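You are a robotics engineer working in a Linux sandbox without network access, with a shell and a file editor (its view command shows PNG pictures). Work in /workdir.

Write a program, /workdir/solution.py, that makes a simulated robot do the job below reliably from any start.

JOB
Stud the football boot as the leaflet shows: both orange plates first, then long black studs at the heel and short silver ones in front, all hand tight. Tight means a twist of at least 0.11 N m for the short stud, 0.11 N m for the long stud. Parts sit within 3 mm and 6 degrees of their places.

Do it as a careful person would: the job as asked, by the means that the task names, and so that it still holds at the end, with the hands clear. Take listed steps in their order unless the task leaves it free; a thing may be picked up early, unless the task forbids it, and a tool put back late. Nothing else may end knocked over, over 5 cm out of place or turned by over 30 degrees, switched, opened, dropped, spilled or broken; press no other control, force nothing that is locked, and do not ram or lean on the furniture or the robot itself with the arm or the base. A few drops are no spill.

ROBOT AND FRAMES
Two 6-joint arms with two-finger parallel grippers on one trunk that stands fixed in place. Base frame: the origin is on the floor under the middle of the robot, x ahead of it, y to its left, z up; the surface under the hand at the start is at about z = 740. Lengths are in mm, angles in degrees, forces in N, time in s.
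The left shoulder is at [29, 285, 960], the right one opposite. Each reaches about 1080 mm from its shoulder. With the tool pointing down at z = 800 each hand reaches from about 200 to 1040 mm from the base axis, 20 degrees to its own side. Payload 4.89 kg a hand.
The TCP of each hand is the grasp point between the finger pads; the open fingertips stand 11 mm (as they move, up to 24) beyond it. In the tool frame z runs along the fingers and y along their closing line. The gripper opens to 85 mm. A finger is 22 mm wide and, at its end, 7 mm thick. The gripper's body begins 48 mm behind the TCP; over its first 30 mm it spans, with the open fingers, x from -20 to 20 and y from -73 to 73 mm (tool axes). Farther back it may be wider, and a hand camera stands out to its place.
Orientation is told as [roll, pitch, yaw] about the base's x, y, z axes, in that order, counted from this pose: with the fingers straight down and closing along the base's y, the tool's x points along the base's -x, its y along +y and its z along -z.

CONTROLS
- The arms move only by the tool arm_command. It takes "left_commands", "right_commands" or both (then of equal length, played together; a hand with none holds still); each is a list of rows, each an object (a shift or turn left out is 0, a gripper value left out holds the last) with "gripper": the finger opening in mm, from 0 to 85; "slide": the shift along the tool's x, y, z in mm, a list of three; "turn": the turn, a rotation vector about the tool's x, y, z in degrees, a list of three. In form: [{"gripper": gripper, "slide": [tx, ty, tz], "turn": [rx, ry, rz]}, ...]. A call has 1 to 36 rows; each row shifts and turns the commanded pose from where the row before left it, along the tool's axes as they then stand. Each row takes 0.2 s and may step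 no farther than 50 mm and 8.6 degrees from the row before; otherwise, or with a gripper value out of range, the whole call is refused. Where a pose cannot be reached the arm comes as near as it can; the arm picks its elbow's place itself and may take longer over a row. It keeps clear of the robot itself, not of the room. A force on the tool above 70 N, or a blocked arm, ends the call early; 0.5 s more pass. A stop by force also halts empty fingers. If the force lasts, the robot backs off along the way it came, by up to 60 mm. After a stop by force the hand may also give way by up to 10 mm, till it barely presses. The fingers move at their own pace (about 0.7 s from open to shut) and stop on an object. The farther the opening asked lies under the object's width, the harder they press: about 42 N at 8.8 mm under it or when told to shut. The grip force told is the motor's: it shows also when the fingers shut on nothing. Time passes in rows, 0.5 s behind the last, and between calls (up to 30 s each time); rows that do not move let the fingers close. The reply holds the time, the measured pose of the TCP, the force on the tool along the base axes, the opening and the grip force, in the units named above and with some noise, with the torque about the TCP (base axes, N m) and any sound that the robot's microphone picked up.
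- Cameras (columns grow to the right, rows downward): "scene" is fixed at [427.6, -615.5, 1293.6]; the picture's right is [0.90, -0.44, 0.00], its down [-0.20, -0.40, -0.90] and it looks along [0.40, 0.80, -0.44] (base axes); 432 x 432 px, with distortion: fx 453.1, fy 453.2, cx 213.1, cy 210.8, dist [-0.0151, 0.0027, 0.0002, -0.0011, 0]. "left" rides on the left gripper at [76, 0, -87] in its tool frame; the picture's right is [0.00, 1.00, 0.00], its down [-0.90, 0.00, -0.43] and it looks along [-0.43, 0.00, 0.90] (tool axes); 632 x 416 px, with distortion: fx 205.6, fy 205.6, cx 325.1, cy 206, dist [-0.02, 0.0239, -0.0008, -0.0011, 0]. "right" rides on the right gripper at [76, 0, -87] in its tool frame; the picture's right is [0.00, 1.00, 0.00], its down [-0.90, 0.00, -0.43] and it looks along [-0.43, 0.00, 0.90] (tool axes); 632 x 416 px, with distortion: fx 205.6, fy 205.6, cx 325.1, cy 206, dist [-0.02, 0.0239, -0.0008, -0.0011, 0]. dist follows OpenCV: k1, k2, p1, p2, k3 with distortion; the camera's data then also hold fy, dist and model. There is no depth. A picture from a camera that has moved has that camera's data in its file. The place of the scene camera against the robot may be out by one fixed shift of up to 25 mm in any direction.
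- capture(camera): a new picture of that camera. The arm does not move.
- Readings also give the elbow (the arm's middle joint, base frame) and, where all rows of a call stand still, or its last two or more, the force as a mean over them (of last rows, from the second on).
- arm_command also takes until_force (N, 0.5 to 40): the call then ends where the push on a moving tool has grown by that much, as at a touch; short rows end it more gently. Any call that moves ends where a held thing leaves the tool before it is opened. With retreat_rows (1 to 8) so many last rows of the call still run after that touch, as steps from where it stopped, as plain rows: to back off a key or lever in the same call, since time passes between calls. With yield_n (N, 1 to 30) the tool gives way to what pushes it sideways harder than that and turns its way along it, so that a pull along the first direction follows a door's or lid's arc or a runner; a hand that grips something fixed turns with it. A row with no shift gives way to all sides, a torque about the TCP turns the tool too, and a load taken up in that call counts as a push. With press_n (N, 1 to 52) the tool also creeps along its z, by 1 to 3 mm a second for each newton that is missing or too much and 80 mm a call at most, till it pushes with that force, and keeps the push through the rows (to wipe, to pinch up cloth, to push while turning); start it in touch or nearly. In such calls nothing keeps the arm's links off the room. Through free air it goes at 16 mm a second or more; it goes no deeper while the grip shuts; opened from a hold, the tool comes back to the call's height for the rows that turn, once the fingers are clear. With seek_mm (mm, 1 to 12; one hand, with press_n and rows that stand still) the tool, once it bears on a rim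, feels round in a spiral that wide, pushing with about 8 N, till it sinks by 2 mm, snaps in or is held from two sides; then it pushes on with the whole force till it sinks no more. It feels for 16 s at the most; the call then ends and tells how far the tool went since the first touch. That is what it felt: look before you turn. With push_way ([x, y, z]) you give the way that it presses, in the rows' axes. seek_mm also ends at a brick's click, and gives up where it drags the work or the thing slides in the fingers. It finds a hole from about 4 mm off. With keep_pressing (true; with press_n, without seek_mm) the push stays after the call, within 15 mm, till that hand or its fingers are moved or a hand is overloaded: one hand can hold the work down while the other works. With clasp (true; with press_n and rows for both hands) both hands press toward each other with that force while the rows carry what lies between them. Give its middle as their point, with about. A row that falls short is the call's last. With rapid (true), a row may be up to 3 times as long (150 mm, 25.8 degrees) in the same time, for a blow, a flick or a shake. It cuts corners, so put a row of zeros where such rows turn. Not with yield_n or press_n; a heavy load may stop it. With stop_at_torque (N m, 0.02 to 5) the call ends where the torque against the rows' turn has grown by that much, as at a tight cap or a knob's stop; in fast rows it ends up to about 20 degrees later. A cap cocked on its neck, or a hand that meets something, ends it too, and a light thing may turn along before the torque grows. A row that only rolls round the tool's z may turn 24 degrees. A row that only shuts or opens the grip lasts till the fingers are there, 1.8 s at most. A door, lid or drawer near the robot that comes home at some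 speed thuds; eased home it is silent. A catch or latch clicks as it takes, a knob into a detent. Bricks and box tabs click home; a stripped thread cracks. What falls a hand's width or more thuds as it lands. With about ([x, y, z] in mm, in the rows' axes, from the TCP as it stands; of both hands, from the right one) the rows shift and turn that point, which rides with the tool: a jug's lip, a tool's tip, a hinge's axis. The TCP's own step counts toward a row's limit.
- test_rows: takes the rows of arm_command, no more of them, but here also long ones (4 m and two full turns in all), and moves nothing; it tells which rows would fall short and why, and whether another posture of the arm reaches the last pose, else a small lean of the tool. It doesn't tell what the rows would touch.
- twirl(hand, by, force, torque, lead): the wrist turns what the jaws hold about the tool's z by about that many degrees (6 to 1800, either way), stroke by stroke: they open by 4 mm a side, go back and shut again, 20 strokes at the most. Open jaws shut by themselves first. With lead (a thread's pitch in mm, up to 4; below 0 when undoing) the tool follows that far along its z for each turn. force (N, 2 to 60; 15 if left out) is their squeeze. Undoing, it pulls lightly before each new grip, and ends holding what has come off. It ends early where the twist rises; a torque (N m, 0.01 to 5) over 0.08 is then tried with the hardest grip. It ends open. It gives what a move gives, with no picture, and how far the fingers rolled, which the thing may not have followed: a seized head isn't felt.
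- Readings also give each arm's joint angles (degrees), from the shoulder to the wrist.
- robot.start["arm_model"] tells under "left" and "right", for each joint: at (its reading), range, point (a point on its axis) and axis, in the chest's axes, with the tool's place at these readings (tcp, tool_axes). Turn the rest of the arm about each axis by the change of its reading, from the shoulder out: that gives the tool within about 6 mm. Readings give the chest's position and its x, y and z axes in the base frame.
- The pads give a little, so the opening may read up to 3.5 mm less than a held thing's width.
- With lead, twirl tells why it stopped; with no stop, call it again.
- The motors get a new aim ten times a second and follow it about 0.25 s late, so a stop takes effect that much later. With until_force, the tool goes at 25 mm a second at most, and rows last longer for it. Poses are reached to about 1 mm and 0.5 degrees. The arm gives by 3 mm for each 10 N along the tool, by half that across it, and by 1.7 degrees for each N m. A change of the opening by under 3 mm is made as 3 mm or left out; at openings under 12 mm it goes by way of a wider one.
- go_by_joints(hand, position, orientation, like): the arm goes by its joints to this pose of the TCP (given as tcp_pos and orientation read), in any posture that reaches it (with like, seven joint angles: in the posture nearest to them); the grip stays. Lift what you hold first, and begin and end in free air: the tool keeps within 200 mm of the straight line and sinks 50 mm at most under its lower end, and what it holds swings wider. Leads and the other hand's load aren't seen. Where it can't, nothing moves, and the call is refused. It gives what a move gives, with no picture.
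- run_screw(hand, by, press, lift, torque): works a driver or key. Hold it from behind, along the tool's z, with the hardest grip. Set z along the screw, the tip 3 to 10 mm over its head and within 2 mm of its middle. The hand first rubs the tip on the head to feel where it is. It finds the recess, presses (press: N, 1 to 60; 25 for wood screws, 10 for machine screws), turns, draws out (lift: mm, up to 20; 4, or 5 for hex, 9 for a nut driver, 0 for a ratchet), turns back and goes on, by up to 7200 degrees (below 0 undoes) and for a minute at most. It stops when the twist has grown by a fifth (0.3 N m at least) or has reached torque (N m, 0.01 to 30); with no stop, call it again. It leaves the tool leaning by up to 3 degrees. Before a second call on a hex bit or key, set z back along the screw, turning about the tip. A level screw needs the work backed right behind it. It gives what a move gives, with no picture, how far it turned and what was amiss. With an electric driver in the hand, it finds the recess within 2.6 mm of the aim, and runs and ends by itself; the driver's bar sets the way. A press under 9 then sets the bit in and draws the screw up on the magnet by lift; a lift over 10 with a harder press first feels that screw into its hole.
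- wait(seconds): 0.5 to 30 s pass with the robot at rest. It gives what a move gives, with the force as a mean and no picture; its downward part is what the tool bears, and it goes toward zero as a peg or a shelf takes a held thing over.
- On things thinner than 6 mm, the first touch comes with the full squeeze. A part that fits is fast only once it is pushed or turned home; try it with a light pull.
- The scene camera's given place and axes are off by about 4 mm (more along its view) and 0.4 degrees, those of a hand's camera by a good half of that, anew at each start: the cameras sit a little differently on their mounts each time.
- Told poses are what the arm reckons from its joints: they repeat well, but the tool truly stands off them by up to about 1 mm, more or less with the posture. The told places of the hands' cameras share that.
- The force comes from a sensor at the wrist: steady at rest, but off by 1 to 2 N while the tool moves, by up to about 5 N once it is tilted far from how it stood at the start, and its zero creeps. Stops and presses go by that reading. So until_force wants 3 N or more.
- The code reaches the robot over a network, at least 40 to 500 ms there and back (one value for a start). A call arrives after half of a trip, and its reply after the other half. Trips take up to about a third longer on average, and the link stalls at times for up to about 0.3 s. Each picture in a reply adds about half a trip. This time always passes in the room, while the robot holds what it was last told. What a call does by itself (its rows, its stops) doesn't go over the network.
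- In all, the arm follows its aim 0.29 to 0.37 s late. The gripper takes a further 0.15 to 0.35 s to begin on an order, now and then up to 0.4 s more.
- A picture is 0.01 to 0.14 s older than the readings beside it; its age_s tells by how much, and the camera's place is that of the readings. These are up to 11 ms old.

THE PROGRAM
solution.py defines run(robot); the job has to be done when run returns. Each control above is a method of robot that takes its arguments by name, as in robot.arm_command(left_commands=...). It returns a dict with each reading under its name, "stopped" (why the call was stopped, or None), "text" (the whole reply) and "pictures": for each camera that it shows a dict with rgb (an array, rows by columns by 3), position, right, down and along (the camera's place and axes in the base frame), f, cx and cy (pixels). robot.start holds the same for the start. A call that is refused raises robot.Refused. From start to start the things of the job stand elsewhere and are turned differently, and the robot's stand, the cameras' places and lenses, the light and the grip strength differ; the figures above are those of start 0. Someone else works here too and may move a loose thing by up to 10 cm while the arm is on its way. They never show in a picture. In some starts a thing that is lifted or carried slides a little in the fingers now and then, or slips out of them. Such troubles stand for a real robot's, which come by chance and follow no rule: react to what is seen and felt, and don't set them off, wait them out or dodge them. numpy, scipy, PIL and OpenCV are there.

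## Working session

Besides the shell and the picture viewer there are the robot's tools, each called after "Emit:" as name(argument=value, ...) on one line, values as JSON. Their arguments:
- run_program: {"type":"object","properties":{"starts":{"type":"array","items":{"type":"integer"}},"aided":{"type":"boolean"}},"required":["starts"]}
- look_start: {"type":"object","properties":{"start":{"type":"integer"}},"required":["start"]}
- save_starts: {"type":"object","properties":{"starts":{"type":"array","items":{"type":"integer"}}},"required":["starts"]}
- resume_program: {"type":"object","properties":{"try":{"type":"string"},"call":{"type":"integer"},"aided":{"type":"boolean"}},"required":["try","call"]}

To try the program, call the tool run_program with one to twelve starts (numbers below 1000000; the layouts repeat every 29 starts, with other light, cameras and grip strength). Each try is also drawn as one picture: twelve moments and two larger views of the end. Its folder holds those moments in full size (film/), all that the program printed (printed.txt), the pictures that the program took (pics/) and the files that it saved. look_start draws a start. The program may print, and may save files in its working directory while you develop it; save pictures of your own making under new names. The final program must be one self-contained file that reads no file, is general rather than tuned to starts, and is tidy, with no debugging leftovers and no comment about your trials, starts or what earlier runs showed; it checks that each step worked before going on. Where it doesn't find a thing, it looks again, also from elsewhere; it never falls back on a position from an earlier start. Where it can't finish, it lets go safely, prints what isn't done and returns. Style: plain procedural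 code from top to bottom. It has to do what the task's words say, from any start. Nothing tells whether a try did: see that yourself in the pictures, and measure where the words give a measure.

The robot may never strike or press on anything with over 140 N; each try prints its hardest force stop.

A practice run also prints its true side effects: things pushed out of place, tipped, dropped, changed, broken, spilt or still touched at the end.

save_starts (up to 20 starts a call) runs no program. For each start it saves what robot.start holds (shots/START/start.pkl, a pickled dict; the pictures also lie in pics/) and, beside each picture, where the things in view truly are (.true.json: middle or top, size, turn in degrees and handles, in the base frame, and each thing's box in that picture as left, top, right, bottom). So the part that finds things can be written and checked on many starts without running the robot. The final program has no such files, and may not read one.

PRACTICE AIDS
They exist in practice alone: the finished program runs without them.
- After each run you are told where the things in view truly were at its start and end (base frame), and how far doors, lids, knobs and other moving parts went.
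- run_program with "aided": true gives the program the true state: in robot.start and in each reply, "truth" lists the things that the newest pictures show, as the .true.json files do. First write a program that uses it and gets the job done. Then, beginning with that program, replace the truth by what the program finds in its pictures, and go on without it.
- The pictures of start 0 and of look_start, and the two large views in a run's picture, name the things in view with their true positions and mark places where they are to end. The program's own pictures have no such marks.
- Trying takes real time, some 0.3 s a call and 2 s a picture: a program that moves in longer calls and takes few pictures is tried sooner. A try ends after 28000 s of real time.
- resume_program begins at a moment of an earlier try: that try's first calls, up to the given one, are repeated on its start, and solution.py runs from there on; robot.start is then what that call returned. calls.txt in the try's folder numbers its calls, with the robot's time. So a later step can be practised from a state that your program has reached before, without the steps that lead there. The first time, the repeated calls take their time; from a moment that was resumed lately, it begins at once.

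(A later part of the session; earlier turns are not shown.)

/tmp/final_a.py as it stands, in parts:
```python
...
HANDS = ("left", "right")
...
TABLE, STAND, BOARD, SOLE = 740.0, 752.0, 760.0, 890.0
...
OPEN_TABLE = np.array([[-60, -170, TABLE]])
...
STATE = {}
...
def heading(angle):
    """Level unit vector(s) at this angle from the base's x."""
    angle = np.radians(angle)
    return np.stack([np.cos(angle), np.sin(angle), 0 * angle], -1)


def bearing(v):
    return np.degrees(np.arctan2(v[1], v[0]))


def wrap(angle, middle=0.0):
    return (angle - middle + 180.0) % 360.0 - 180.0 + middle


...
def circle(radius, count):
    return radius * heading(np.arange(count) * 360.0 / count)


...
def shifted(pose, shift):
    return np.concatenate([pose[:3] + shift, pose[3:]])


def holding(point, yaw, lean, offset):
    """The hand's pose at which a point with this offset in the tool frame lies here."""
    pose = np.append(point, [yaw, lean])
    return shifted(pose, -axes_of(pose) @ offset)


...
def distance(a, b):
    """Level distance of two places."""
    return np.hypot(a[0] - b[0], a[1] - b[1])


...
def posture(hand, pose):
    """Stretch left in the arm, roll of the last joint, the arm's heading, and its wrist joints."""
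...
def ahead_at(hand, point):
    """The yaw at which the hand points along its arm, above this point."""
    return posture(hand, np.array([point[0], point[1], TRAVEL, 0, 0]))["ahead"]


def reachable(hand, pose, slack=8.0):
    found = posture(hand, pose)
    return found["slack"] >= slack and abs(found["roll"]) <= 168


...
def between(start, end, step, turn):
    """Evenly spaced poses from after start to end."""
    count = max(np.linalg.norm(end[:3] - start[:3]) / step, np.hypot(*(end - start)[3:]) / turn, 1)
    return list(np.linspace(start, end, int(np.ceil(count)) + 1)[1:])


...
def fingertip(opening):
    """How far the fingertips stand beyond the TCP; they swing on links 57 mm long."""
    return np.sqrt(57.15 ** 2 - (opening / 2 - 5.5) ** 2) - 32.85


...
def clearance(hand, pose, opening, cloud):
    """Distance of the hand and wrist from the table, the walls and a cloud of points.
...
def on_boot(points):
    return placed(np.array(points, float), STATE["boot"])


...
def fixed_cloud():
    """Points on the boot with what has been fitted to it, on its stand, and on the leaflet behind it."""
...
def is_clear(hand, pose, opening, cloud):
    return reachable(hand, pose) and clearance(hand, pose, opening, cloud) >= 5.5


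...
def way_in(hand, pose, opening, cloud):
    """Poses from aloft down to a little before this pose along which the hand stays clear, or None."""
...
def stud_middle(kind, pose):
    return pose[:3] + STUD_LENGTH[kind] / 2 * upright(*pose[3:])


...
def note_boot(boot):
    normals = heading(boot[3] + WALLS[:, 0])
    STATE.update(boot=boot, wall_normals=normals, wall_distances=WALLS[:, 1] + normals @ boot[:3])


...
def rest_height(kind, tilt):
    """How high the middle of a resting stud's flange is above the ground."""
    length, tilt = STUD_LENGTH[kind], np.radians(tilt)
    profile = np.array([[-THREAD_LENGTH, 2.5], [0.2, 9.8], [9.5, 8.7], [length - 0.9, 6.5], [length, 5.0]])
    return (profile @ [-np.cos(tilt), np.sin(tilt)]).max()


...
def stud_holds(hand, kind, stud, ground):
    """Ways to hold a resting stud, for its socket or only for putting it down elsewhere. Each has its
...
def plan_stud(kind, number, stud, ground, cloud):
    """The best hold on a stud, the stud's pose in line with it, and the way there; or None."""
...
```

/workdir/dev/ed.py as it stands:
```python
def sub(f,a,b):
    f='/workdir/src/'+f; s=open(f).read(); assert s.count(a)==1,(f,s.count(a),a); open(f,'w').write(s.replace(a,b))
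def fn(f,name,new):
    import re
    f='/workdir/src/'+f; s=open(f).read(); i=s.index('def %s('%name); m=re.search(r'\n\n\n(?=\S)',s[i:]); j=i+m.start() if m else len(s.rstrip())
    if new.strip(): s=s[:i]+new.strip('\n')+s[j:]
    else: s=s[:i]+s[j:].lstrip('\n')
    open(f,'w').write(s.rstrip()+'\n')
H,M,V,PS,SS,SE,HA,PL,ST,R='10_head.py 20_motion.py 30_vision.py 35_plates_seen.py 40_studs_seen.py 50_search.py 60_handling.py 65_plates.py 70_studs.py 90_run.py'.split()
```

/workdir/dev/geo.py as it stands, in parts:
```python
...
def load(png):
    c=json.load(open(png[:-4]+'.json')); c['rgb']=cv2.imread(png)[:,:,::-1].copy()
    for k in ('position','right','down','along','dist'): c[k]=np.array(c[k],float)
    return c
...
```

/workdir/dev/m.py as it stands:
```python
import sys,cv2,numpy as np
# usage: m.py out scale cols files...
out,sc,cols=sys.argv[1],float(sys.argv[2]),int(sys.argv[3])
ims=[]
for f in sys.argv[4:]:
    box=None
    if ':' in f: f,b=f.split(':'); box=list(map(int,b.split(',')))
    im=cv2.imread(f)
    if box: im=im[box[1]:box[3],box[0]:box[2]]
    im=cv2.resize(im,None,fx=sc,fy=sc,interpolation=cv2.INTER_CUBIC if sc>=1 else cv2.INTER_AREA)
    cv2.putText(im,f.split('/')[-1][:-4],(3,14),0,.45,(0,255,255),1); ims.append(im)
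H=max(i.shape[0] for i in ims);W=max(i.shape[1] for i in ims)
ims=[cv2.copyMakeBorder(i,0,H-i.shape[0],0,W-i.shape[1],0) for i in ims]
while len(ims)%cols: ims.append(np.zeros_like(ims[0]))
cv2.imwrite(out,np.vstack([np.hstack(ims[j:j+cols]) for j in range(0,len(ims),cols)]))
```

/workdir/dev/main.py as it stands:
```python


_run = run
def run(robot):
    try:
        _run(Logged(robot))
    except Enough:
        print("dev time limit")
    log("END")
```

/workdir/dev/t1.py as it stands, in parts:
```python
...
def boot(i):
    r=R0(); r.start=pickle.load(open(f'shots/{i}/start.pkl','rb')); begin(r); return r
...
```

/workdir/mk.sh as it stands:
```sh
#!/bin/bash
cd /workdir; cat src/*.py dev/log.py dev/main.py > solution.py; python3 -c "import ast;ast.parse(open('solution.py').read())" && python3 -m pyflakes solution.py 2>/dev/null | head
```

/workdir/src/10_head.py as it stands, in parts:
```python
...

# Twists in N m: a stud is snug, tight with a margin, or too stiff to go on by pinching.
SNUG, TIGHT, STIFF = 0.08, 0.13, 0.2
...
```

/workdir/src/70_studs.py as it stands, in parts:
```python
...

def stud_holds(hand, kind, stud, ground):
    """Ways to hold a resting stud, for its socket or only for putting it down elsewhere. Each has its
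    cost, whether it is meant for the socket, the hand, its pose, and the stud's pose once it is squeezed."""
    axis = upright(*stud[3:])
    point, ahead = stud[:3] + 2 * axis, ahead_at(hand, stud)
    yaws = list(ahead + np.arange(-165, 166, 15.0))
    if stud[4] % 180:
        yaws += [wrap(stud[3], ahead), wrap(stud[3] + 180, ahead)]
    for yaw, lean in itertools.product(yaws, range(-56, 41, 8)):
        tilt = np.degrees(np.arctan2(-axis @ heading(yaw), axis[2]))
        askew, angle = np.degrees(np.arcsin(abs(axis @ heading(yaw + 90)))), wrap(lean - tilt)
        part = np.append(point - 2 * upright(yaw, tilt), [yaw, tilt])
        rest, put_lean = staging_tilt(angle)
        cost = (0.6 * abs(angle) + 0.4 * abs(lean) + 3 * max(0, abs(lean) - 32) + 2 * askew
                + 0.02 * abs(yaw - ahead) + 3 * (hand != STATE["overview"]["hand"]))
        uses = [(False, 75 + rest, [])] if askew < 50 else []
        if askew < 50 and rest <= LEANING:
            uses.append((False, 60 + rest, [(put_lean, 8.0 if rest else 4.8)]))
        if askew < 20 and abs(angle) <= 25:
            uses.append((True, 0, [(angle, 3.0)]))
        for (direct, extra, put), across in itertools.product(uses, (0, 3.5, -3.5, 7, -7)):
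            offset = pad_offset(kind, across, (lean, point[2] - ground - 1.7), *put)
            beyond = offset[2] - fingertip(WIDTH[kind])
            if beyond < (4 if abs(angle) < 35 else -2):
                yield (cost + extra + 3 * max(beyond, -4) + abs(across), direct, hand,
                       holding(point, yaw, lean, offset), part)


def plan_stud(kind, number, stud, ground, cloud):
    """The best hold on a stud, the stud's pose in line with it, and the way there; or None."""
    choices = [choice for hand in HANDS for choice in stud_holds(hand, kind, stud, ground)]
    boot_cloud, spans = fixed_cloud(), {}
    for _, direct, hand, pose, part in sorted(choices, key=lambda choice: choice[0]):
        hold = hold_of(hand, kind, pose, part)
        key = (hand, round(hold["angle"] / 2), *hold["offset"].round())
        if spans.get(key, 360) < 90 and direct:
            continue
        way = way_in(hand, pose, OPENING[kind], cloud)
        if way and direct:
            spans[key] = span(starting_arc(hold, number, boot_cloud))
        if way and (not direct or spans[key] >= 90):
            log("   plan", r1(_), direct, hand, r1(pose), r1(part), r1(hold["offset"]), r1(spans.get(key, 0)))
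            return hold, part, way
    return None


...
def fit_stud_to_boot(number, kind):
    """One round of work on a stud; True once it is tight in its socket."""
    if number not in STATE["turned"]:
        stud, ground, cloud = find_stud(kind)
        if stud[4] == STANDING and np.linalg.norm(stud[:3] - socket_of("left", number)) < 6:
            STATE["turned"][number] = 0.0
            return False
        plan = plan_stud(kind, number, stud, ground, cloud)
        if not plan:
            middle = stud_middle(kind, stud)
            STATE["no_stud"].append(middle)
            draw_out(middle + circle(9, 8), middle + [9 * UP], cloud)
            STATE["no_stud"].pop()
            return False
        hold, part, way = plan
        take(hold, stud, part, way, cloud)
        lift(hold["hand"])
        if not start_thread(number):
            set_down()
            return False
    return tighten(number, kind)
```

View /workdir/runs/042_start186/film.png

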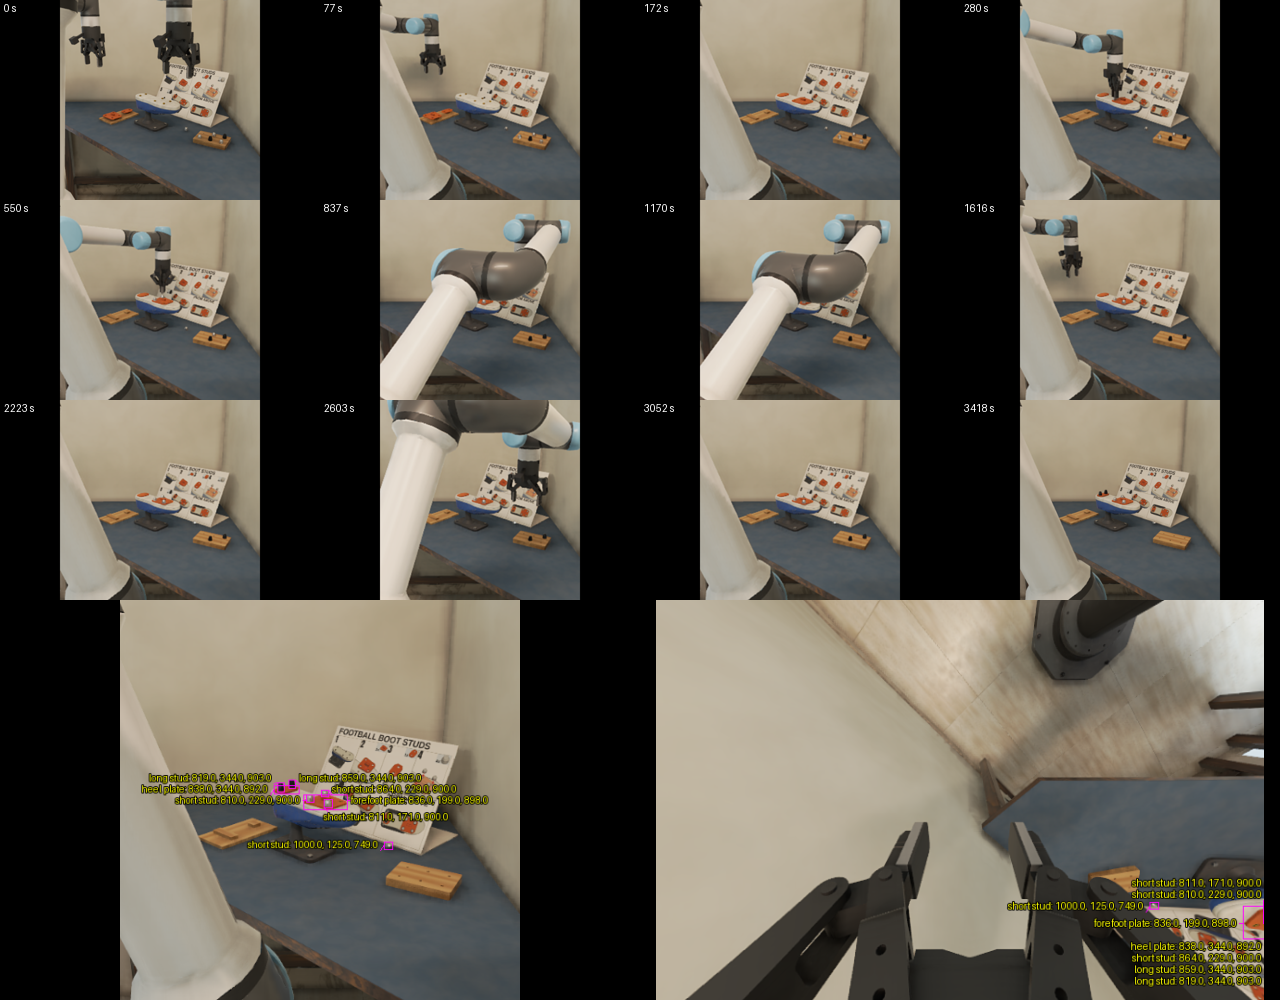

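```bash
cd /workdir && P=runs/042_start186/pics; python3 dev/m.py v/a.png 0.75 3 $P/367_right.png $P/372_right.png $P/377_right.png $P/382_right.png $P/387_right.png $P/390_right.png $P/401_right.png $P/406_right.png $P/409_right.png $P/420_right.png $P/423_right.png $P/426_right.png; for n in 367 372 377 382 387 390 401 406 409 420 423 426; do python3 -c "
import json;d=json.load(open('$P/${n}_right.json'));print($n,{k:d[k] for k in d if k in ('position','along','age_s')})"; done; sed -n 335,400p runs/042_start186/calls.txt | tr '\n' ';'
```

```text
367 {'position': [705.0, 0.1, 1088.0], 'along': [0.3998, 0.168, -0.9011], 'age_s': 0.041}
372 {'position': [896.5, 87.8, 915.0], 'along': [0.0998, 0.1394, -0.9852], 'age_s': 0.039}
377 {'position': [893.9, -49.4, 870.8], 'along': [0.0897, 0.8202, -0.5649], 'age_s': 0.054}
382 {'position': [760.0, -46.2, 1088.4], 'along': [0.41, 0.1368, -0.9017], 'age_s': 0.029}
387 {'position': [965.6, 79.9, 942.1], 'along': [0.0984, 0.1282, -0.9868], 'age_s': 0.029}
390 {'position': [780.5, 26.0, 995.5], 'along': [0.7598, 0.3135, -0.5696], 'age_s': 0.041}
401 {'position': [760.6, -45.3, 1087.3], 'along': [0.4119, 0.1346, -0.9012], 'age_s': 0.037}
406 {'position': [950.9, 94.1, 942.8], 'along': [0.0995, 0.133, -0.9861], 'age_s': 0.057}
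409 {'position': [766.8, 36.7, 996.2], 'along': [0.7565, 0.3261, -0.5669], 'age_s': 0.032}
420 {'position': [761.4, -46.6, 1088.3], 'along': [0.404, 0.1406, -0.9039], 'age_s': 0.041}
423 {'position': [643.3, 118.9, 1088.2], 'along': [0.3557, 0.2374, -0.904], 'age_s': 0.033}
426 {'position': [707.7, -1.1, 1088.2], 'along': [0.3896, 0.1715, -0.9049], 'age_s': 0.056}
335 855.0 s capture;336 862.6 s arm_command;337 864.9 s arm_command;338 865.4 s capture;339 875.1 s arm_command;340 877.2 s arm_command;341 880.0 s arm_command;342 883.6 s arm_command;343 886.1 s arm_command;344 892.2 s arm_command;345 900.5 s arm_command;346 902.9 s arm_command;347 904.4 s arm_command;348 904.8 s capture;349 911.4 s arm_command;350 913.3 s arm_command;351 916.0 s arm_command;352 918.4 s arm_command;353 918.8 s capture;354 926.4 s arm_command;355 928.6 s arm_command;356 929.1 s capture;357 939.2 s arm_command;358 941.3 s arm_command;359 944.0 s arm_command;360 947.6 s arm_command;361 949.8 s arm_command;362 956.0 s arm_command;363 964.3 s arm_command;364 966.6 s arm_command;365 968.1 s arm_command;366 968.5 s capture;367 972.4 s arm_command;368 973.9 s arm_command;369 974.3 s capture;370 977.9 s arm_command;371 979.5 s arm_command;372 980.0 s capture;373 986.5 s arm_command;374 988.0 s arm_command;375 988.4 s capture;376 995.5 s arm_command;377 997.5 s arm_command;378 999.8 s arm_command;379 1000.2 s capture;380 1007.0 s arm_command;381 1009.3 s arm_command;382 1009.8 s capture;383 1017.6 s arm_command;384 1020.1 s arm_command;385 1023.5 s arm_command;386 1023.9 s capture;387 1030.2 s arm_command;388 1032.8 s arm_command;389 1036.2 s arm_command;390 1036.7 s capture;391 1047.6 s arm_command;392 1050.7 s arm_command;393 1052.5 s arm_command;394 1054.0 s arm_command;395 1054.4 s capture;396 1063.8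 s arm_command;397 1066.1 s arm_command;398 1067.6 s arm_command;399 1068.0 s capture;400 1078.3 s arm_command;
```

View /workdir/v/a.png

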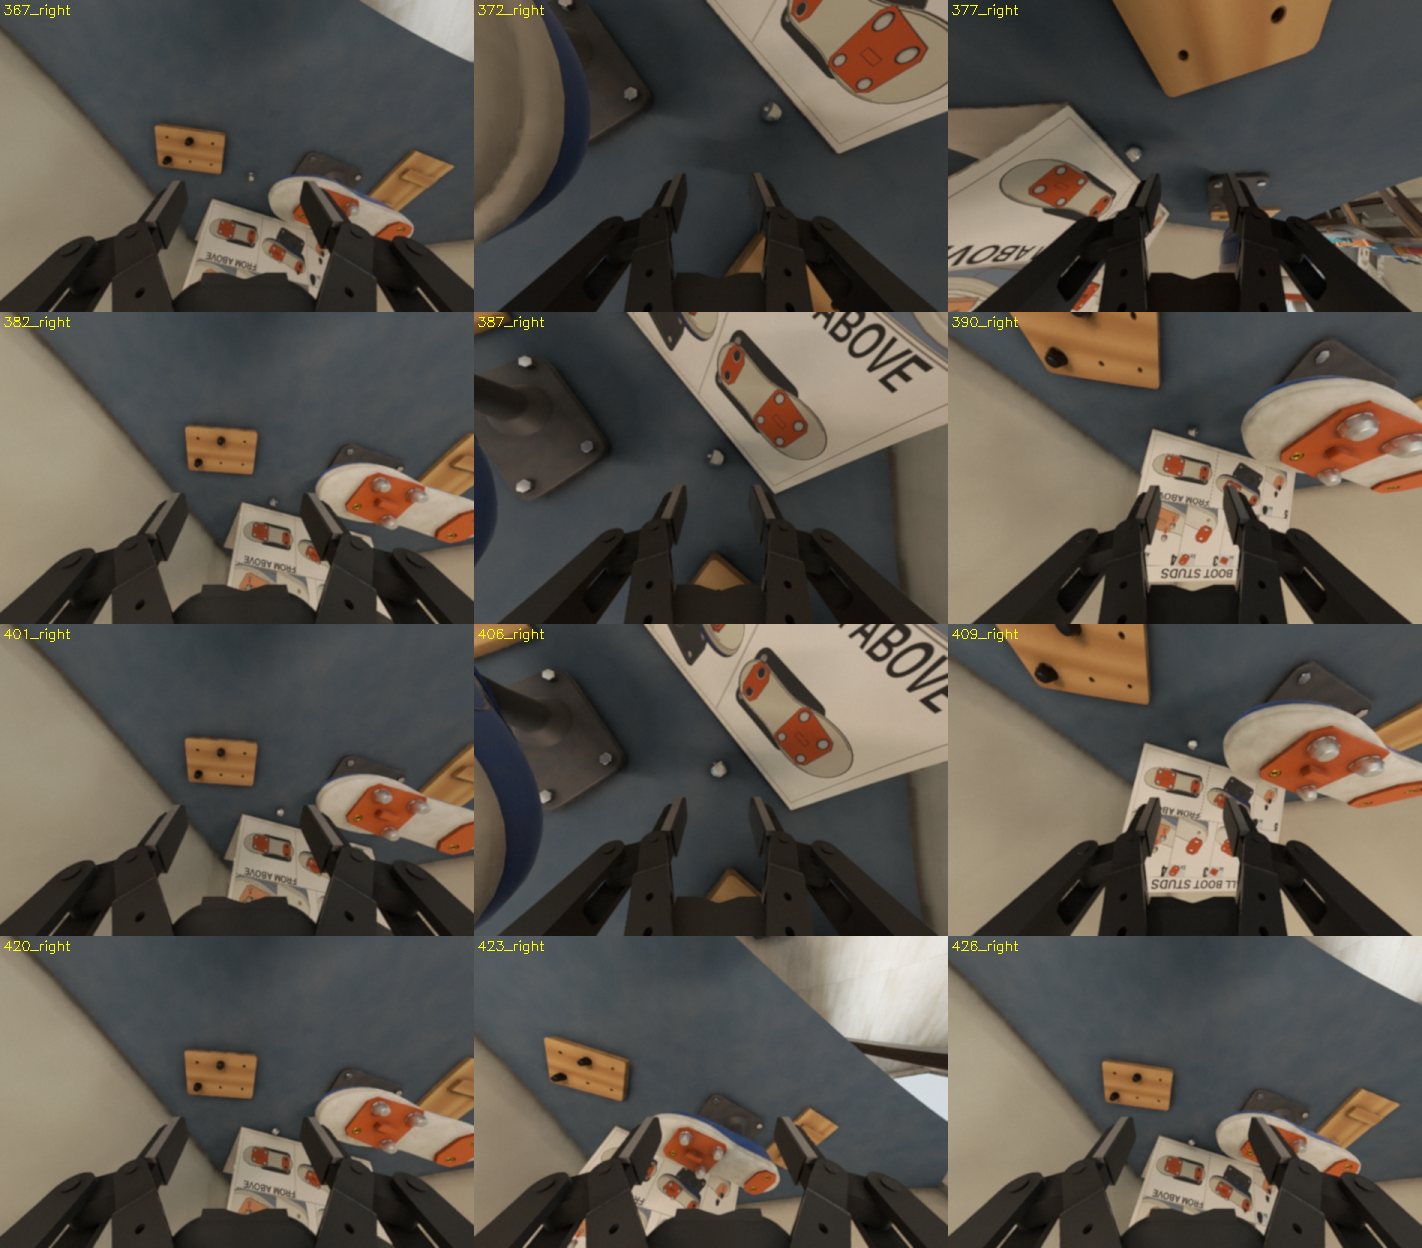

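```bash
cd /workdir && cat dev/plans.py; cat dev/t3.py | head -40; cat src/40_studs_seen.py; nproc
```

```text
exec(open('/workdir/dev/t3.py').read())
import json
from multiprocessing import Pool
B=pickle.load(open('dev/boots.pkl','rb'))
log=lambda *a: None
def layout(i):
    boot(i); b=match_pattern(SOCKETS,np.array(B[i]),5)[0]; b[3]=-90; b[:2]=[836,-12] if i==14 else [872,23] if i==16 else min(([836.3+35.36*p,-12+35.36*q] for p in (-1,0,1) for q in range(-5,8) if (p+q)%2==0),key=lambda c:distance(c,b)); note_boot(b)
    STATE.update(failed={h:[] for h in HANDS},boots={h:b for h in HANDS},overview={'hand':'left'})
    T=[]
    for cam in ('left','right','scene'):
        for t in json.load(open(f'shots/{i}/pics/000_{cam}.true.json'))['things']:
            if not any(np.allclose(t['centre'],o['centre']) for o in T): T.append(t)
    return b,T
def board(T):
    pts=[]
    for t in T:
        if t['name']=='stud holder':
            pts+=list(placed(np.array([[x,y,0] for x in np.arange(-79,80,3.9) for y in np.arange(-54,55,4.)]),[*t['centre'][:2],760,t['yaw'],0]))
    return pts
def one(i):
    b,T=layout(i); out=['%d boot %s'%(i,r1(b[:2],0))]
    for name in PLATE_ORDER:
        t=[t for t in T if name in t['name']][0]
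        p=np.array([*t['centre'][:2],760,t['yaw']+(90 if name=='heel' else 0),0.])
        try:
            c,h,pp,w=min(holds_for_seat(name,p),key=lambda c:c[0]); out.append('%s %s%d%s'%(name[0]+'X'*('cross' in h['name']),h['hand'][0],h['angle'],(' FLIP' if abs(wrap(way_to_seat(h,pp,fixed_cloud())[0][3]-pp[3]))>90 else '') if way_to_seat(h,pp,fixed_cloud()) else ' STAGED'))
        except ValueError: out.append(name+' FAIL')
        STATE['done'].append(name)
    STATE['overview']={'hand':'right'}
    studs=[t for t in T if t['name'].endswith('stud')]
    for t in studs:
        kind=t['name'].split()[0]; ground=760 if t['centre'][2]>757 else 740
        tilt=t['tilt']; z=ground+(rest_height(kind,tilt) if tilt else 4*(ground==740))
        stud=np.array([*t['centre'][:2],z,t['yaw'],tilt],float)
        cloud=np.vstack([fixed_cloud(),*board(T),*[stud_cloud(np.array(o['centre'])-8*UP) for o in studs if o is not t]])
        try:
            h,p,w=plan_stud(kind,3 if kind=='short' else 1,stud,ground,cloud); sp=span(starting_arc(h,3 if kind=='short' else 1,fixed_cloud()))
            out.append('%s%s %s%d%s'%(kind[0].upper(),'' if ground==760 else '~%d'%tilt,h['hand'][0],h['angle'],'' if sp>=55 else ' staged'))
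        except TypeError: out.append(kind+' FAIL %s'%t['centre'])
    arcs=[]
    for n,kind in STUD_ORDER:
        try:
            h,a=stroke_plan(n,kind); STATE['done'].append(n); arcs.append('%s%d/%d'%(h[0],span(a),a[0][4]))
        except Trouble: arcs.append('FAIL')
    return ' | '.join(out)+'  ARCS '+' '.join(arcs)
stroke_plan=lambda n,kind: working_arc(n,6,lambda lean: np.array([min(lean, 6), 0, fingertip(WIDTH[kind]) - 1.2 - lean / 20]),150)
if __name__=='__main__':
    for l in Pool(int(__import__('os').cpu_count())).imap(one,[int(a) for a in sys.argv[1:]] or range(29)): print(l,flush=True)
exec(open('/workdir/dev/t2.py').read())
import re,ast
def stud_sets(run):
    out=[];cur=None
    for l in open(run+'/log.txt'):
        if l.startswith("{'name'"): cur=(ast.literal_eval(l[:l.rindex('}')+1]),[]); out.append(cur)
        m=re.match(r'#(\d+) capture',l)
        if m and cur: cur[1].append(loadv(run+'/v_%03d.pkl'%int(m[1])))
    return [o for o in out if o[1]]
def crop(v,P,h=30,s=3):
    u=project(v,np.array(P,float)).round().astype(int); im=np.pad(v['rgb'].clip(0,255).astype(np.uint8),((h,h),(h,h),(0,0)))
    return cv2.resize(im[u[1]:u[1]+2*h,u[0]:u[0]+2*h],None,fx=s,fy=s,interpolation=cv2.INTER_CUBIC),u-h
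def sheet(rows,f):
    W=max(len(r) for r in rows); z=np.zeros_like(rows[0][0])
    geo.save(f,np.vstack([np.hstack(r+[z]*(W-len(r))) for r in rows]))
def draw(v,kind,pose,P,h=30,s=3,gam=0.7):
    im,c=crop(v,P,h,s); im=(255*(im/255)**gam).astype(np.uint8)
    ax=upright(np.array([pose[3]]),np.array([pose[4]])); mid=pose[:3]+STUD_LENGTH[kind]/2*ax[0]
    pts,_,w=stud_edges(kind,ax,unit(v['position']-mid))
    for p in (project(v,mid+pts[0])[w[0]>0.05]-c+.5)*s-.5:
        x,y=p.round().astype(int)
        if 0<=x<im.shape[1] and 0<=y<im.shape[0]: im[y,x]=(0,255,0)
    return im
# ---------------------------------------------------------------- finding studs
# A stud's pose is that of a hand whose fingers point along its thread, with the TCP
# in the middle of its flange's underside.

def stud_middle(kind, pose):
    return pose[:3] + STUD_LENGTH[kind] / 2 * upright(*pose[3:])


def stud_edges(kind, axes, toward):
    """Edges of studs with these axes, seen from one direction: their points about the
    stud's middle, their normals and their lengths."""
    length = STUD_LENGTH[kind]
    heights, radii = np.array([0.2, 9.5, length - 0.9]) - length / 2, np.array([9.8, 8.7, 6.5])
    across = unit(np.cross(toward, [0.6, 0.8, 0.01]))
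    ring = circle(1.0, 24) @ np.array([across, np.cross(toward, across), toward])
    axes = axes[:, None]
    slope = (ring * axes).sum(-1, keepdims=True)
    radial = ring - slope * axes
    widest = (heights * slope + radii * np.linalg.norm(radial, axis=-1, keepdims=True)).argmax(-1)[..., None]
    radial = unit(radial + 1e-6 * across)
    facing = axes @ toward
    face = np.where(facing > 0, 2, 0)[..., None]
    outline = heights[widest] * axes + radii[widest] * radial
    rim = heights[face] * axes + radii[face] * radial
    stub = (heights[0] - 2.8) * axes + 2.6 * ring
    points, normals, lengths = [], [], []
    for corners, weight in ((outline, 1.0), (rim, 0.5 * (widest != face)[..., 0] * (abs(facing) > 0.2)),
                            (stub, 1.0 * (facing < 0.15))):
        chord = np.roll(corners, -1, 1) - corners
        for share in (0.17, 0.5, 0.83) if corners is outline else (0.5,):
            points.append(corners + share * chord)
            normals.append(np.broadcast_to(unit(ring + np.roll(ring, -1, 0)), corners.shape))
            lengths.append(weight * np.linalg.norm(np.cross(chord, toward), axis=-1) / (3 if corners is outline else 1))
    return np.hstack(points), np.hstack(normals), np.hstack(lengths)


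def edge_maps(view, centre):
    """A patch round a point, enlarged: how much each pixel is an edge, for 12 directions."""
    corner = project(view, centre) - PATCH / 2 / ZOOM
    warp = np.column_stack([ZOOM * np.eye(2), -ZOOM * corner])
    logs = np.log(cv2.warpAffine(view["rgb"], warp, (PATCH, PATCH), flags=cv2.INTER_CUBIC,
                                 borderMode=cv2.BORDER_REPLICATE).clip(4) + 8)
    down, right = np.gradient(blur(logs, 0.55 * ZOOM) * ZOOM, axis=(0, 1))
    down, right = (slope + 1.5 * (slope - slope.mean(2, keepdims=True)) for slope in (down, right))
    directions = circle(1.0, 24)[:12].astype(np.float32)
    slopes = np.array([np.linalg.norm(right * c + down * s, axis=2) for c, s, _ in directions])
    strength = np.tanh(slopes / (0.1 + 3 * np.median(slopes[0])))
    visible = cv2.warpAffine(past_hand(view), warp, (PATCH, PATCH))
    return corner, (strength - 0.5 * np.roll(strength, 6, 0) - 0.2) * visible


def stud_scores(view, maps, kind, axes, middles):
    """The length of edge that the view confirms, for each axis and each place of the middle."""
    corner, strength = maps
    centre = middles.mean(0)
    points, normals, lengths = stud_edges(kind, axes, unit(view["position"] - centre))
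    pixels = project(view, centre + points)
    outward = project(view, centre + points + 0.1 * normals) - pixels
    directions = np.round(np.arctan2(outward[..., 1], outward[..., 0]) * 12 / np.pi).astype(int) % 12
    shifts = (project(view, middles) - project(view, centre))[:, None]
    scores = []
    for edge, direction, length in zip(pixels - corner, directions, lengths):
        at = np.clip(np.round((edge + shifts) * ZOOM).astype(int), 0, PATCH - 1)
        scores.append(strength[direction, at[..., 1], at[..., 0]] @ length)
    return np.array(scores)


def lattice(reach, step, depth=0.0):
    """A grid of shifts that goes this far to each side, and this far up and down."""
    level, heights = np.arange(-reach, reach + 1e-6, step), np.arange(-depth, depth + 1e-6, step)
    return np.array(list(itertools.product(level, level, heights)))


def fit_stud(views, kind, middle, tilts, reach, depth, yaws=np.arange(0, 360, 15.0)):
    """For each tilt, the stud's best pose near this middle and its score; the best comes first."""
    maps = [edge_maps(view, middle) for view in views]
    fits = []
    for tilt in tilts:
        place, turns = middle, yaws if tilt % 180 else yaws[:1]
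        for shifts in (lattice(reach, min(1.5, reach / 3), depth), lattice(1.5, 0.5, min(depth, 1.5)),
                       lattice(0.4, 0.2, min(depth, 0.4))):
            axes = upright(turns, np.full(len(turns), tilt))
            scores = sum(stud_scores(view, found, kind, axes, place + shifts) for view, found in zip(views, maps))
            turn, shift = np.unravel_index(scores.argmax(), scores.shape)
            place, yaw = place + shifts[shift], turns[turn]
            turns = yaw + np.arange(-12, 13, 3.0) if len(turns) > 1 else turns
        fits.append((scores.max() / len(views), np.append(place - STUD_LENGTH[kind] / 2 * axes[turn], [yaw, tilt])))
    return sorted(fits, key=lambda fit: -fit[0])


def stud_kind(views, middle):
    """Silver studs are short and black ones long."""
    around = middle + lattice(4.5, 1.5, 0.0)
    pale = [np.percentile(sample(view["rgb"][..., 2], project(view, around)), 65) for view in views]
    return "short" if np.mean(pale) > 72 else "long"


def stud_spots(view, level):
    """Small pale or dark things on the table or on the sole: how well a stud fits them, their kind and their middle."""
    step, on_sole = 1.5, level > BOARD
    visible = past_hand(view) - past_boot(view) if on_sole else past_boot(view)
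    layers, points = from_above(view, np.dstack([blur(view["rgb"], 0.5), visible]), level + 8, step)
    logs = np.log(layers[..., :3] + 6)
    wide, narrow = (cv2.getStructuringElement(cv2.MORPH_ELLIPSE, (size, size)) for size in (23, 5))
    wood = blur((logs[..., 0] - logs[..., 2] > 0.4).astype(np.float32), 14) > 0.45
    allowed = cv2.erode(layers[..., 3], narrow, iterations=2) > 0.5
    fitted = on_boot(at_height(SOCKETS[list(STATE["turned"])] if on_sole else BOLTS, 0))
    spots = []
    for contrast in (cv2.morphologyEx(logs[..., 2] if on_sole else logs.min(2), cv2.MORPH_TOPHAT, wide),
                     cv2.morphologyEx(logs.max(2), cv2.MORPH_BLACKHAT, wide)):
        contrast = blur(cv2.morphologyEx(contrast, cv2.MORPH_OPEN, narrow), 2.5)
        peaks = (contrast == cv2.dilate(contrast, wide)) & (contrast > (0.15 if on_sole else 0.3)) & allowed
        for row, column in np.argwhere(peaks):
            height = level + 8 if on_sole or wood[row, column] else TABLE + 10
            middle = on_level(view, project(view, points[row, column]), height)[0]
            before_leaflet = (middle - STATE["boot"][:3]) @ heading(STATE["boot"][3] + 90) < TABLE_BACK - 3
            if before_leaflet and all(distance(middle, place) > 11 + 4 * on_sole for place in fitted):
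                kind = stud_kind([view], middle)
                score = fit_stud([view], kind, middle, (STANDING, LYING), 6, 0, np.arange(0, 360, 30.0))[0][0]
                if score > (29 if on_sole and kind == "long" else 21):
                    spots.append((score, kind, middle))
    return sorted(spots, key=lambda spot: -spot[0])


def is_wood(views, points):
    """Whether the points look like wood or a plate in all of the views that show them."""
    seen, warm = np.zeros(len(points), bool), np.ones(len(points), bool)
    for view in views:
        pixels = project(view, points)
        shown = sample(past_boot(view), pixels) > 0.5
        seen, warm = seen | shown, warm & (~shown | (sample(sum(tints(view)), pixels) > 0.42))
    return seen & warm
2
```

View /workdir/runs/042_start179/film.png

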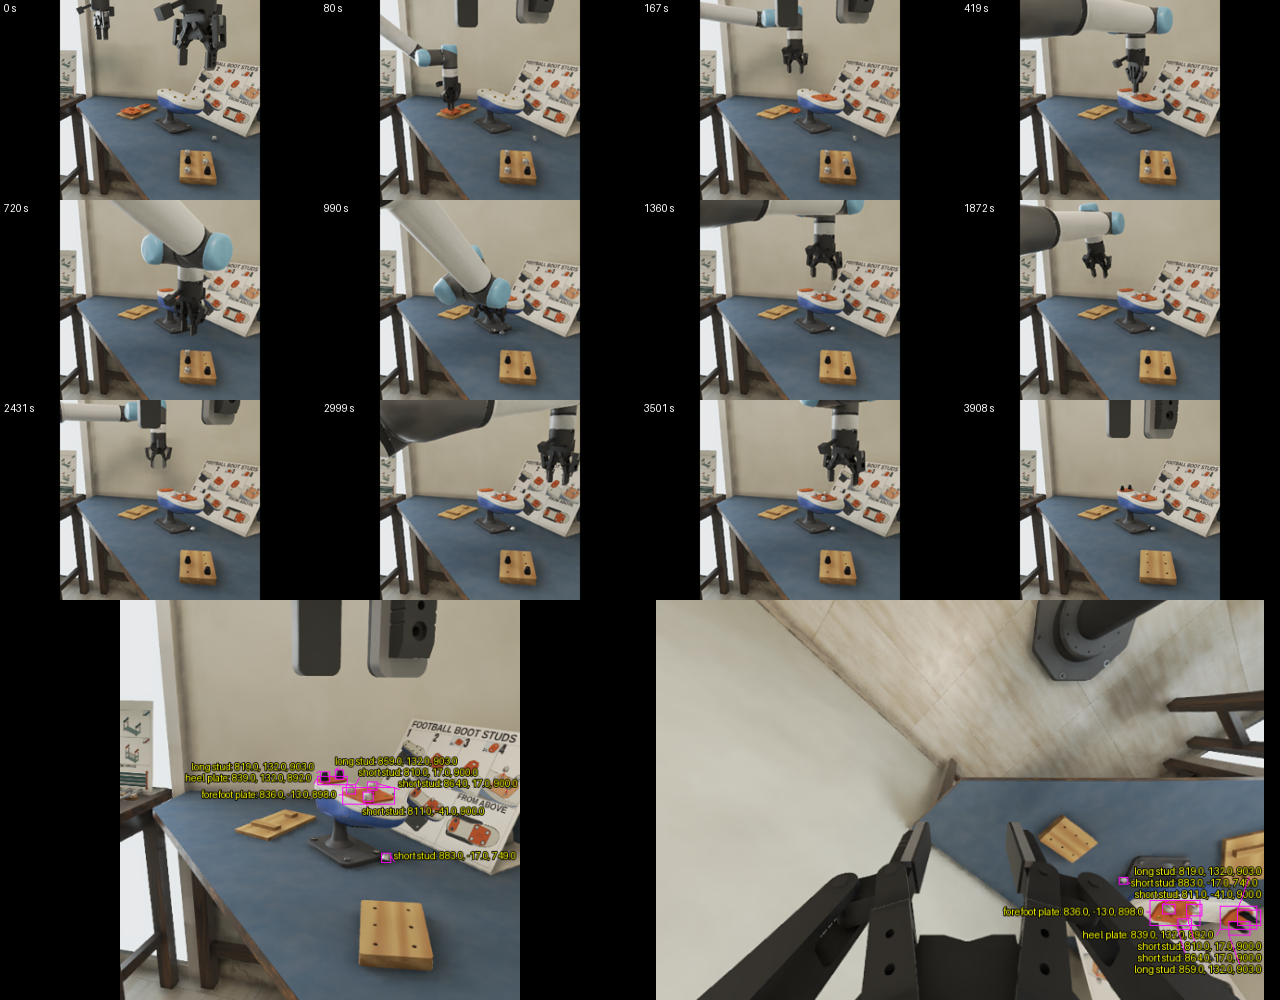

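```bash
cd /workdir && ./mk.sh; cat > dev/map.py <<'E'
exec(open('/workdir/dev/t3.py').read())
from multiprocessing import Pool
import time
log=lambda *a: None
def setup(bx,by):
    boot(0); b=np.array([bx,by,0,-90,0.]); note_boot(b)
    STATE.update(failed={h:[] for h in HANDS},boots={h:b for h in HANDS},overview={'hand':'right'},done=['forefoot','heel',2,3,4])
def cell(a):
    bx,by,x,y,yaw=a; setup(bx,by)
    on=-178<x<8 and abs(y)<58
    ground=STAND if on else TABLE
    p=on_boot([[x,y,ground+rest_height('short',98)]])[0]
    stud=np.array([*p,yaw,98.]); stud[:2]-=(stud_middle('short',stud)-stud[:3])[:2]
    plan=plan_stud('short',5,stud,ground,fixed_cloud())
    return plan is not None
if __name__=='__main__':
    bx,by=map(float,sys.argv[1:3]); xs=list(range(-240,121,40)); ys=[155,135,105,75,45,15,-15,-45,-75]
    yaws=(10,100) 
    pool=Pool(2); print('     '+''.join('%5d'%x for x in xs))
    for y in ys:
        r=pool.map(cell,[(bx,by,x,y,yaw) for x in xs for yaw in yaws],1)
        print('%5d'%y+''.join('   '+''.join('#' if ok else '.' for ok in r[i*2:i*2+2]) for i in range(len(xs))),flush=True)
E
time OMP_NUM_THREADS=1 timeout 560 python3 dev/map.py 836 200
```

```text
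      -240 -200 -160 -120  -80  -40    0   40   80  120
  155   ##   ##   ##   ##   ##   ##   .#   .#   ..   ##
  135   ##   ##   ##   ##   ##   ##   ##   ##   ##   ##
  105   ##   ##   ##   ##   ##   ##   #.   #.   ##   ##
   75   ##   ##   ##   #.   #.   ..   ..   ..   ##   ##
   45   ##   ##   .#   ..   ..   ..   ..   ..   ##   ##
   15   ##   ##   .#   ..   ..   ..   ..   ..   ##   ##
  -15   ##   ##   ##   ..   ..   ..   ..   ..   ##   ##
  -45   ##   ##   ##   ##   ##   ##   #.   ##   ##   ##
  -75   ##   ##   ##   ##   ##   ##   ##   ##   ##   ##
real	0m45.550s
user	1m23.944s
sys	0m5.127s
```

```bash
cd /workdir && cat > /tmp/d1.py <<'E'
__name__='x'
exec(open('/workdir/dev/map.py').read())
import collections
setup(836,200)
print(STATE['arms'])
cloud=fixed_cloud()
for (x,y) in ((85,149),(80,155),(85,140)):
  for yaw in (10,55,100,145):
    p=on_boot([[x,y,TABLE+rest_height('short',98)]])[0]
    stud=np.array([*p,yaw,98.]); stud[:2]-=(stud_middle('short',stud)-stud[:3])[:2]
    C=collections.Counter(); best=-99
    for hand in HANDS:
        for c,d,h,pose,part in stud_holds(hand,'short',stud,TABLE):
            if not reachable(h,pose): C[h,'reach']+=1; continue
            cl=clearance(h,pose,32,cloud); best=max(best,cl)
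            if cl<5.5: C[h,'clear']+=1; continue
            C[h,'ok' if way_in(h,pose,32,cloud) else 'way']+=1
    print(x,y,yaw,dict(C),best)
E
OMP_NUM_THREADS=1 python3 /tmp/d1.py
```

```text
{'left': {'shoulder': array([ 60.1, 419.9, 960.3]), 'offset': np.float64(-134.05723), 'length': np.float64(816.911497593351), 'wrist': np.float64(99.98972468857797), 'hand': np.float64(242.04724)}, 'right': {'shoulder': array([  60.1, -420.1,  960.3]), 'offset': np.float64(134.02409999999998), 'length': np.float64(816.9804854617872), 'wrist': np.float64(99.96710481362268), 'hand': np.float64(242.02134)}}
85 149 10 {('left', 'reach'): 550, ('left', 'clear'): 183, ('right', 'reach'): 731} 0.7181371745960661
85 149 55 {('left', 'reach'): 705, ('left', 'clear'): 79, ('right', 'reach'): 732} 0.3005816027582142
85 149 100 {('left', 'reach'): 684, ('left', 'clear'): 100, ('right', 'reach'): 782} 4.182657956614335
85 149 145 {('left', 'reach'): 538, ('left', 'clear'): 198, ('right', 'reach'): 782} 5.031114439742865
80 155 10 {('left', 'reach'): 562, ('left', 'clear'): 171, ('right', 'reach'): 731} -0.4038291435577861
80 155 55 {('left', 'reach'): 715, ('left', 'clear'): 69, ('right', 'reach'): 732} 0.34728825794536533
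80 155 100 {('left', 'reach'): 695, ('left', 'clear'): 89, ('right', 'reach'): 782} 4.477158999188916
80 155 145 {('left', 'reach'): 544, ('left', 'clear'): 192, ('right', 'reach'): 782} 4.434507726011844
85 140 10 {('left', 'reach'): 523, ('left', 'clear'): 210, ('right', 'reach'): 725, ('right', 'ok'): 6} 10.371648007972112
85 140 55 {('left', 'reach'): 686, ('left', 'clear'): 98, ('right', 'reach'): 726, ('right', 'way'): 3, ('right', 'ok'): 3} 9.893299123874954
85 140 100 {('left', 'reach'): 664, ('left', 'clear'): 117, ('left', 'way'): 2, ('left', 'ok'): 1, ('right', 'ok'): 4, ('right', 'reach'): 778} 10.486610720752537
85 140 145 {('left', 'reach'): 522, ('left', 'clear'): 206, ('left', 'way'): 6, ('left', 'ok'): 2, ('right', 'reach'): 782} 8.0598229894631
```

```bash
cd /workdir && cat > /tmp/d2.py <<'E'
__name__='x'
exec(open('/workdir/dev/map.py').read())
setup(836,200)
cloud=fixed_cloud()
loc=(cloud-STATE['boot'][:3]); by=loc@heading(0); leaf=cloud[by>160]; rest=cloud[by<=160]
x,y,yaw=85,149,100
p=on_boot([[x,y,TABLE+rest_height('short',98)]])[0]
stud=np.array([*p,yaw,98.]); stud[:2]-=(stud_middle('short',stud)-stud[:3])[:2]
seen=set()
for c,d,h,pose,part in stud_holds('left','short',stud,TABLE):
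    k=(round(pose[3]),pose[4])
    if k in seen or not reachable(h,pose,-20): continue
    seen.add(k)
    print(k,round(posture(h,pose)['slack']),round(clearance(h,pose,32,leaf),1),round(clearance(h,pose,32,rest),1))
E
OMP_NUM_THREADS=1 python3 /tmp/d2.py
```

```text
(-130, np.float64(-56.0)) -1 7.2 -59.7
(-130, np.float64(-48.0)) 1 7.3 -67.1
(-130, np.float64(-40.0)) 0 7.4 -45.4
(-130, np.float64(-32.0)) -4 7.4 -24.6
(-130, np.float64(-24.0)) -12 7.5 -4.1
(-130, np.float64(-16.0)) -19 7.5 7.1
(-85, np.float64(16.0)) -20 6.8 7.7
(-85, np.float64(24.0)) -9 6.5 1.0
(-85, np.float64(32.0)) 1 6.5 -9.2
(-85, np.float64(40.0)) 7 5.4 -16.6
(-70, np.float64(8.0)) -20 8.1 8.1
(-70, np.float64(16.0)) -3 7.7 7.7
(-70, np.float64(24.0)) 16 7.5 -10.2
(-70, np.float64(32.0)) 32 7.4 -22.2
(-70, np.float64(40.0)) 43 7.4 -37.7
(-55, np.float64(8.0)) -17 9.0 9.0
(-55, np.float64(16.0)) 10 7.7 4.2
(-55, np.float64(24.0)) 35 7.5 -17.9
(-55, np.float64(32.0)) 56 7.4 -44.5
(-55, np.float64(40.0)) 70 7.4 -54.4
(-40, np.float64(8.0)) -13 9.0 0.0
(-40, np.float64(16.0)) 19 7.7 -2.4
(-40, np.float64(24.0)) 48 7.5 -22.3
(-40, np.float64(32.0)) 73 7.4 -47.4
(-40, np.float64(40.0)) 88 7.4 -58.9
(50, np.float64(16.0)) -19 7.5 7.1
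(50, np.float64(24.0)) -12 7.5 -4.1
(50, np.float64(32.0)) -4 7.4 -24.6
(50, np.float64(40.0)) 0 7.4 -45.4
(95, np.float64(-56.0)) 15 0.0 -70.2
(95, np.float64(-48.0)) 12 4.2 -40.9
(95, np.float64(-40.0)) 7 5.4 -16.6
(95, np.float64(-32.0)) 1 6.5 -9.2
(95, np.float64(-24.0)) -9 6.5 1.0
(95, np.float64(-16.0)) -20 6.8 7.7
(110, np.float64(-56.0)) 57 6.7 -40.7
(110, np.float64(-48.0)) 53 7.3 -67.3
(110, np.float64(-40.0)) 43 7.4 -37.7
(110, np.float64(-32.0)) 32 7.4 -22.2
(110, np.float64(-24.0)) 16 7.5 -10.2
(110, np.float64(-16.0)) -3 7.7 7.7
(110, np.float64(-8.0)) -20 8.1 8.1
(125, np.float64(-56.0)) 85 7.2 -61.7
(125, np.float64(-48.0)) 81 7.3 -69.1
(125, np.float64(-40.0)) 70 7.4 -54.4
(125, np.float64(-32.0)) 56 7.4 -44.5
(125, np.float64(-24.0)) 35 7.5 -17.9
(125, np.float64(-16.0)) 10 7.7 4.2
(125, np.float64(-8.0)) -17 9.0 9.0
(140, np.float64(-56.0)) 105 7.2 -61.6
(140, np.float64(-48.0)) 101 7.3 -42.7
(140, np.float64(-40.0)) 88 7.4 -58.9
(140, np.float64(-32.0)) 73 7.4 -47.4
(140, np.float64(-24.0)) 48 7.5 -22.3
(140, np.float64(-16.0)) 19 7.7 -2.4
(140, np.float64(-8.0)) -13 9.0 9.0
(100, np.float64(-56.0)) 31 2.5 -63.0
(100, np.float64(-48.0)) 27 4.3 -49.9
(100, np.float64(-40.0)) 20 7.4 -23.7
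(100, np.float64(-32.0)) 12 7.4 -15.2
(100, np.float64(-24.0)) 0 7.5 -3.1
(100, np.float64(-16.0)) -14 7.7 7.7
(-80, np.float64(16.0)) -14 7.7 7.7
(-80, np.float64(24.0)) 0 7.5 -3.1
(-80, np.float64(32.0)) 12 7.4 -15.2
(-80, np.float64(40.0)) 20 7.4 -23.7
```

```bash
cd /workdir && python3 - <<'E'
exec(open('dev/ed.py').read())
sub(ST,'''def stud_holds(hand, kind, stud, ground):
    """Ways to hold a resting stud, for its socket or only for putting it down elsewhere. Each has its
    cost, whether it is meant for the socket, the hand, its pose, and the stud's pose once it is squeezed."""''','''def stud_holds(hand, kind, stud, ground, turns, leans):
    """Ways to hold a resting stud, for its socket or only for putting it down elsewhere. Each has its
    cost, whether it is meant for the socket, the hand, its pose, and the stud's pose once it is squeezed."""''')
sub(ST,"    yaws = list(ahead + np.arange(-165, 166, 15.0))","    yaws = list(ahead + turns)")
sub(ST,"itertools.product(yaws, range(-56, 41, 8))","itertools.product(yaws, leans)")
sub(ST,'''def plan_stud(kind, number, stud, ground, cloud):
    """The best hold on a stud, the stud's pose in line with it, and the way there; or None."""
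    choices = [choice for hand in HANDS for choice in stud_holds(hand, kind, stud, ground)]''','''def plan_stud(kind, number, stud, ground, cloud, grid):
    """The best hold on a stud, the stud's pose in line with it, and the way there; or None."""
    choices = [choice for hand in HANDS for choice in stud_holds(hand, kind, stud, ground, *grid)]''')
sub(ST,"plan = plan_stud(kind, number, stud, ground, cloud)","plan = (plan_stud(kind, number, stud, ground, cloud, COARSE_GRID)\n                or plan_stud(kind, number, stud, ground, cloud, FINE_GRID))")
sub(H,'''# Twists in N m''','''# The hand's turns from its arm's heading, and its leans, among which a hold on a stud is sought.
COARSE_GRID = np.arange(-165, 166, 15.0), range(-56, 41, 8)
FINE_GRID = np.arange(-165, 166, 5.0), range(-63, 43, 3)

# Twists in N m''')
E
cat > dev/rake.py <<'E'
def rake_plan(middle, ground, cloud, faces):
    above = cloud[cloud[:, 2] > ground]
    low, high = (KDTree(above[above[:, 2] < top, :2]) for top in (ground + 22, SOLE + 1))
    def cost(shift):
        end = middle + shift
        blocked = (low.query(np.linspace(middle, end, 6)[1:, :2])[0] < 10).mean()
        return 200 * blocked - min(high.query(end[:2])[0], 60) + 0.3 * distance(end, on_boot(OPEN_TABLE)[0])
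    for shift, (opening, face), skew, lean, side, hand in itertools.product(sorted(circle(45, 16), key=cost)[:8], faces, (0, 15, -15, 30, -30), sorted(range(-60, 41, 5), key=abs), (1, -1), HANDS):
        yaw = wrap(bearing(shift) - 90 * side + skew, ahead_at(hand, middle))
        sine = np.sin(np.radians(lean))
        tip = np.append(middle[:2], ground + 2 + 11 * abs(sine)) + 9 * sine * heading(yaw) - 14 * side * heading(yaw + 90)
        pose = holding(tip, yaw, lean, np.array([0, side * face, fingertip(opening)]))
        if is_clear(hand, pose, opening, cloud) and all(is_clear(hand, p, opening, cloud) for p in between(pose, shifted(pose, shift), 15, 8)):
            way = way_in(hand, pose, opening, cloud)
            if way: return shift, opening, face, skew, lean, hand, pose
    return None
E
cat > dev/map.py <<'E'
exec(open('/workdir/dev/t3.py').read())
exec(open('/workdir/dev/rake.py').read())
from multiprocessing import Pool
import time
log=lambda *a: None
def setup(bx,by):
    boot(0); b=np.array([bx,by,0,-90,0.]); note_boot(b)
    STATE.update(failed={h:[] for h in HANDS},boots={h:b for h in HANDS},overview={'hand':'right'},done=['forefoot','heel',2,3,4])
def cell(a):
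    bx,by,x,y,yaw=a; setup(bx,by)
    on=-178<x<8 and abs(y)<58
    ground=STAND if on else TABLE
    p=on_boot([[x,y,ground+rest_height('short',98)]])[0]
    stud=np.array([*p,yaw,98.]); stud[:2]-=(stud_middle('short',stud)-stud[:3])[:2]
    cloud=fixed_cloud()
    if plan_stud('short',5,stud,ground,cloud,COARSE_GRID): return '#'
    if np.hypot(x+105,y)<38: return 'O'
    if plan_stud('short',5,stud,ground,cloud,FINE_GRID): return 'f'
    if rake_plan(p,ground,cloud,[(85,-42.5),(40,-20)]): return 'r'
    if rake_plan(p,ground,cloud,[(0,10),(85,52)]): return 'o'
    return '.'
if __name__=='__main__':
    bx,by=map(float,sys.argv[1:3]); xs=list(range(-160,121,40)); ys=[155,135,105,75,45,15,-15,-45]
    yaws=(10,100) 
    pool=Pool(2); print('     '+''.join('%5d'%x for x in xs))
    for y in ys:
        r=pool.map(cell,[(bx,by,x,y,yaw) for x in xs for yaw in yaws],1)
        print('%5d'%y+''.join('   '+''.join(r[i*2:i*2+2]) for i in range(len(xs))),flush=True)
E
./mk.sh; time OMP_NUM_THREADS=1 timeout 570 python3 dev/map.py 836 200
```

```text
      -160 -120  -80  -40    0   40   80  120
  155   ##   ##   ##   ##   f#   f#   .f   ##
  135   ##   ##   ##   ##   ##   ##   ##   ##
  105   ##   ##   ##   ##   #o   #f   ##   ##
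   75   ##   #r   #o   ..   ..   rf   ##   ##
   45   f#   ..   ..   ..   ..   ..   ##   ##
   15   r#   OO   OO   ..   ..   ..   ##   ##
  -15   ##   OO   OO   ..   oo   ff   ##   ##
  -45   ##   ##   ##   ##   #f   ##   ##   ##
real	3m47.895s
user	7m0.001s
sys	0m4.321s
```

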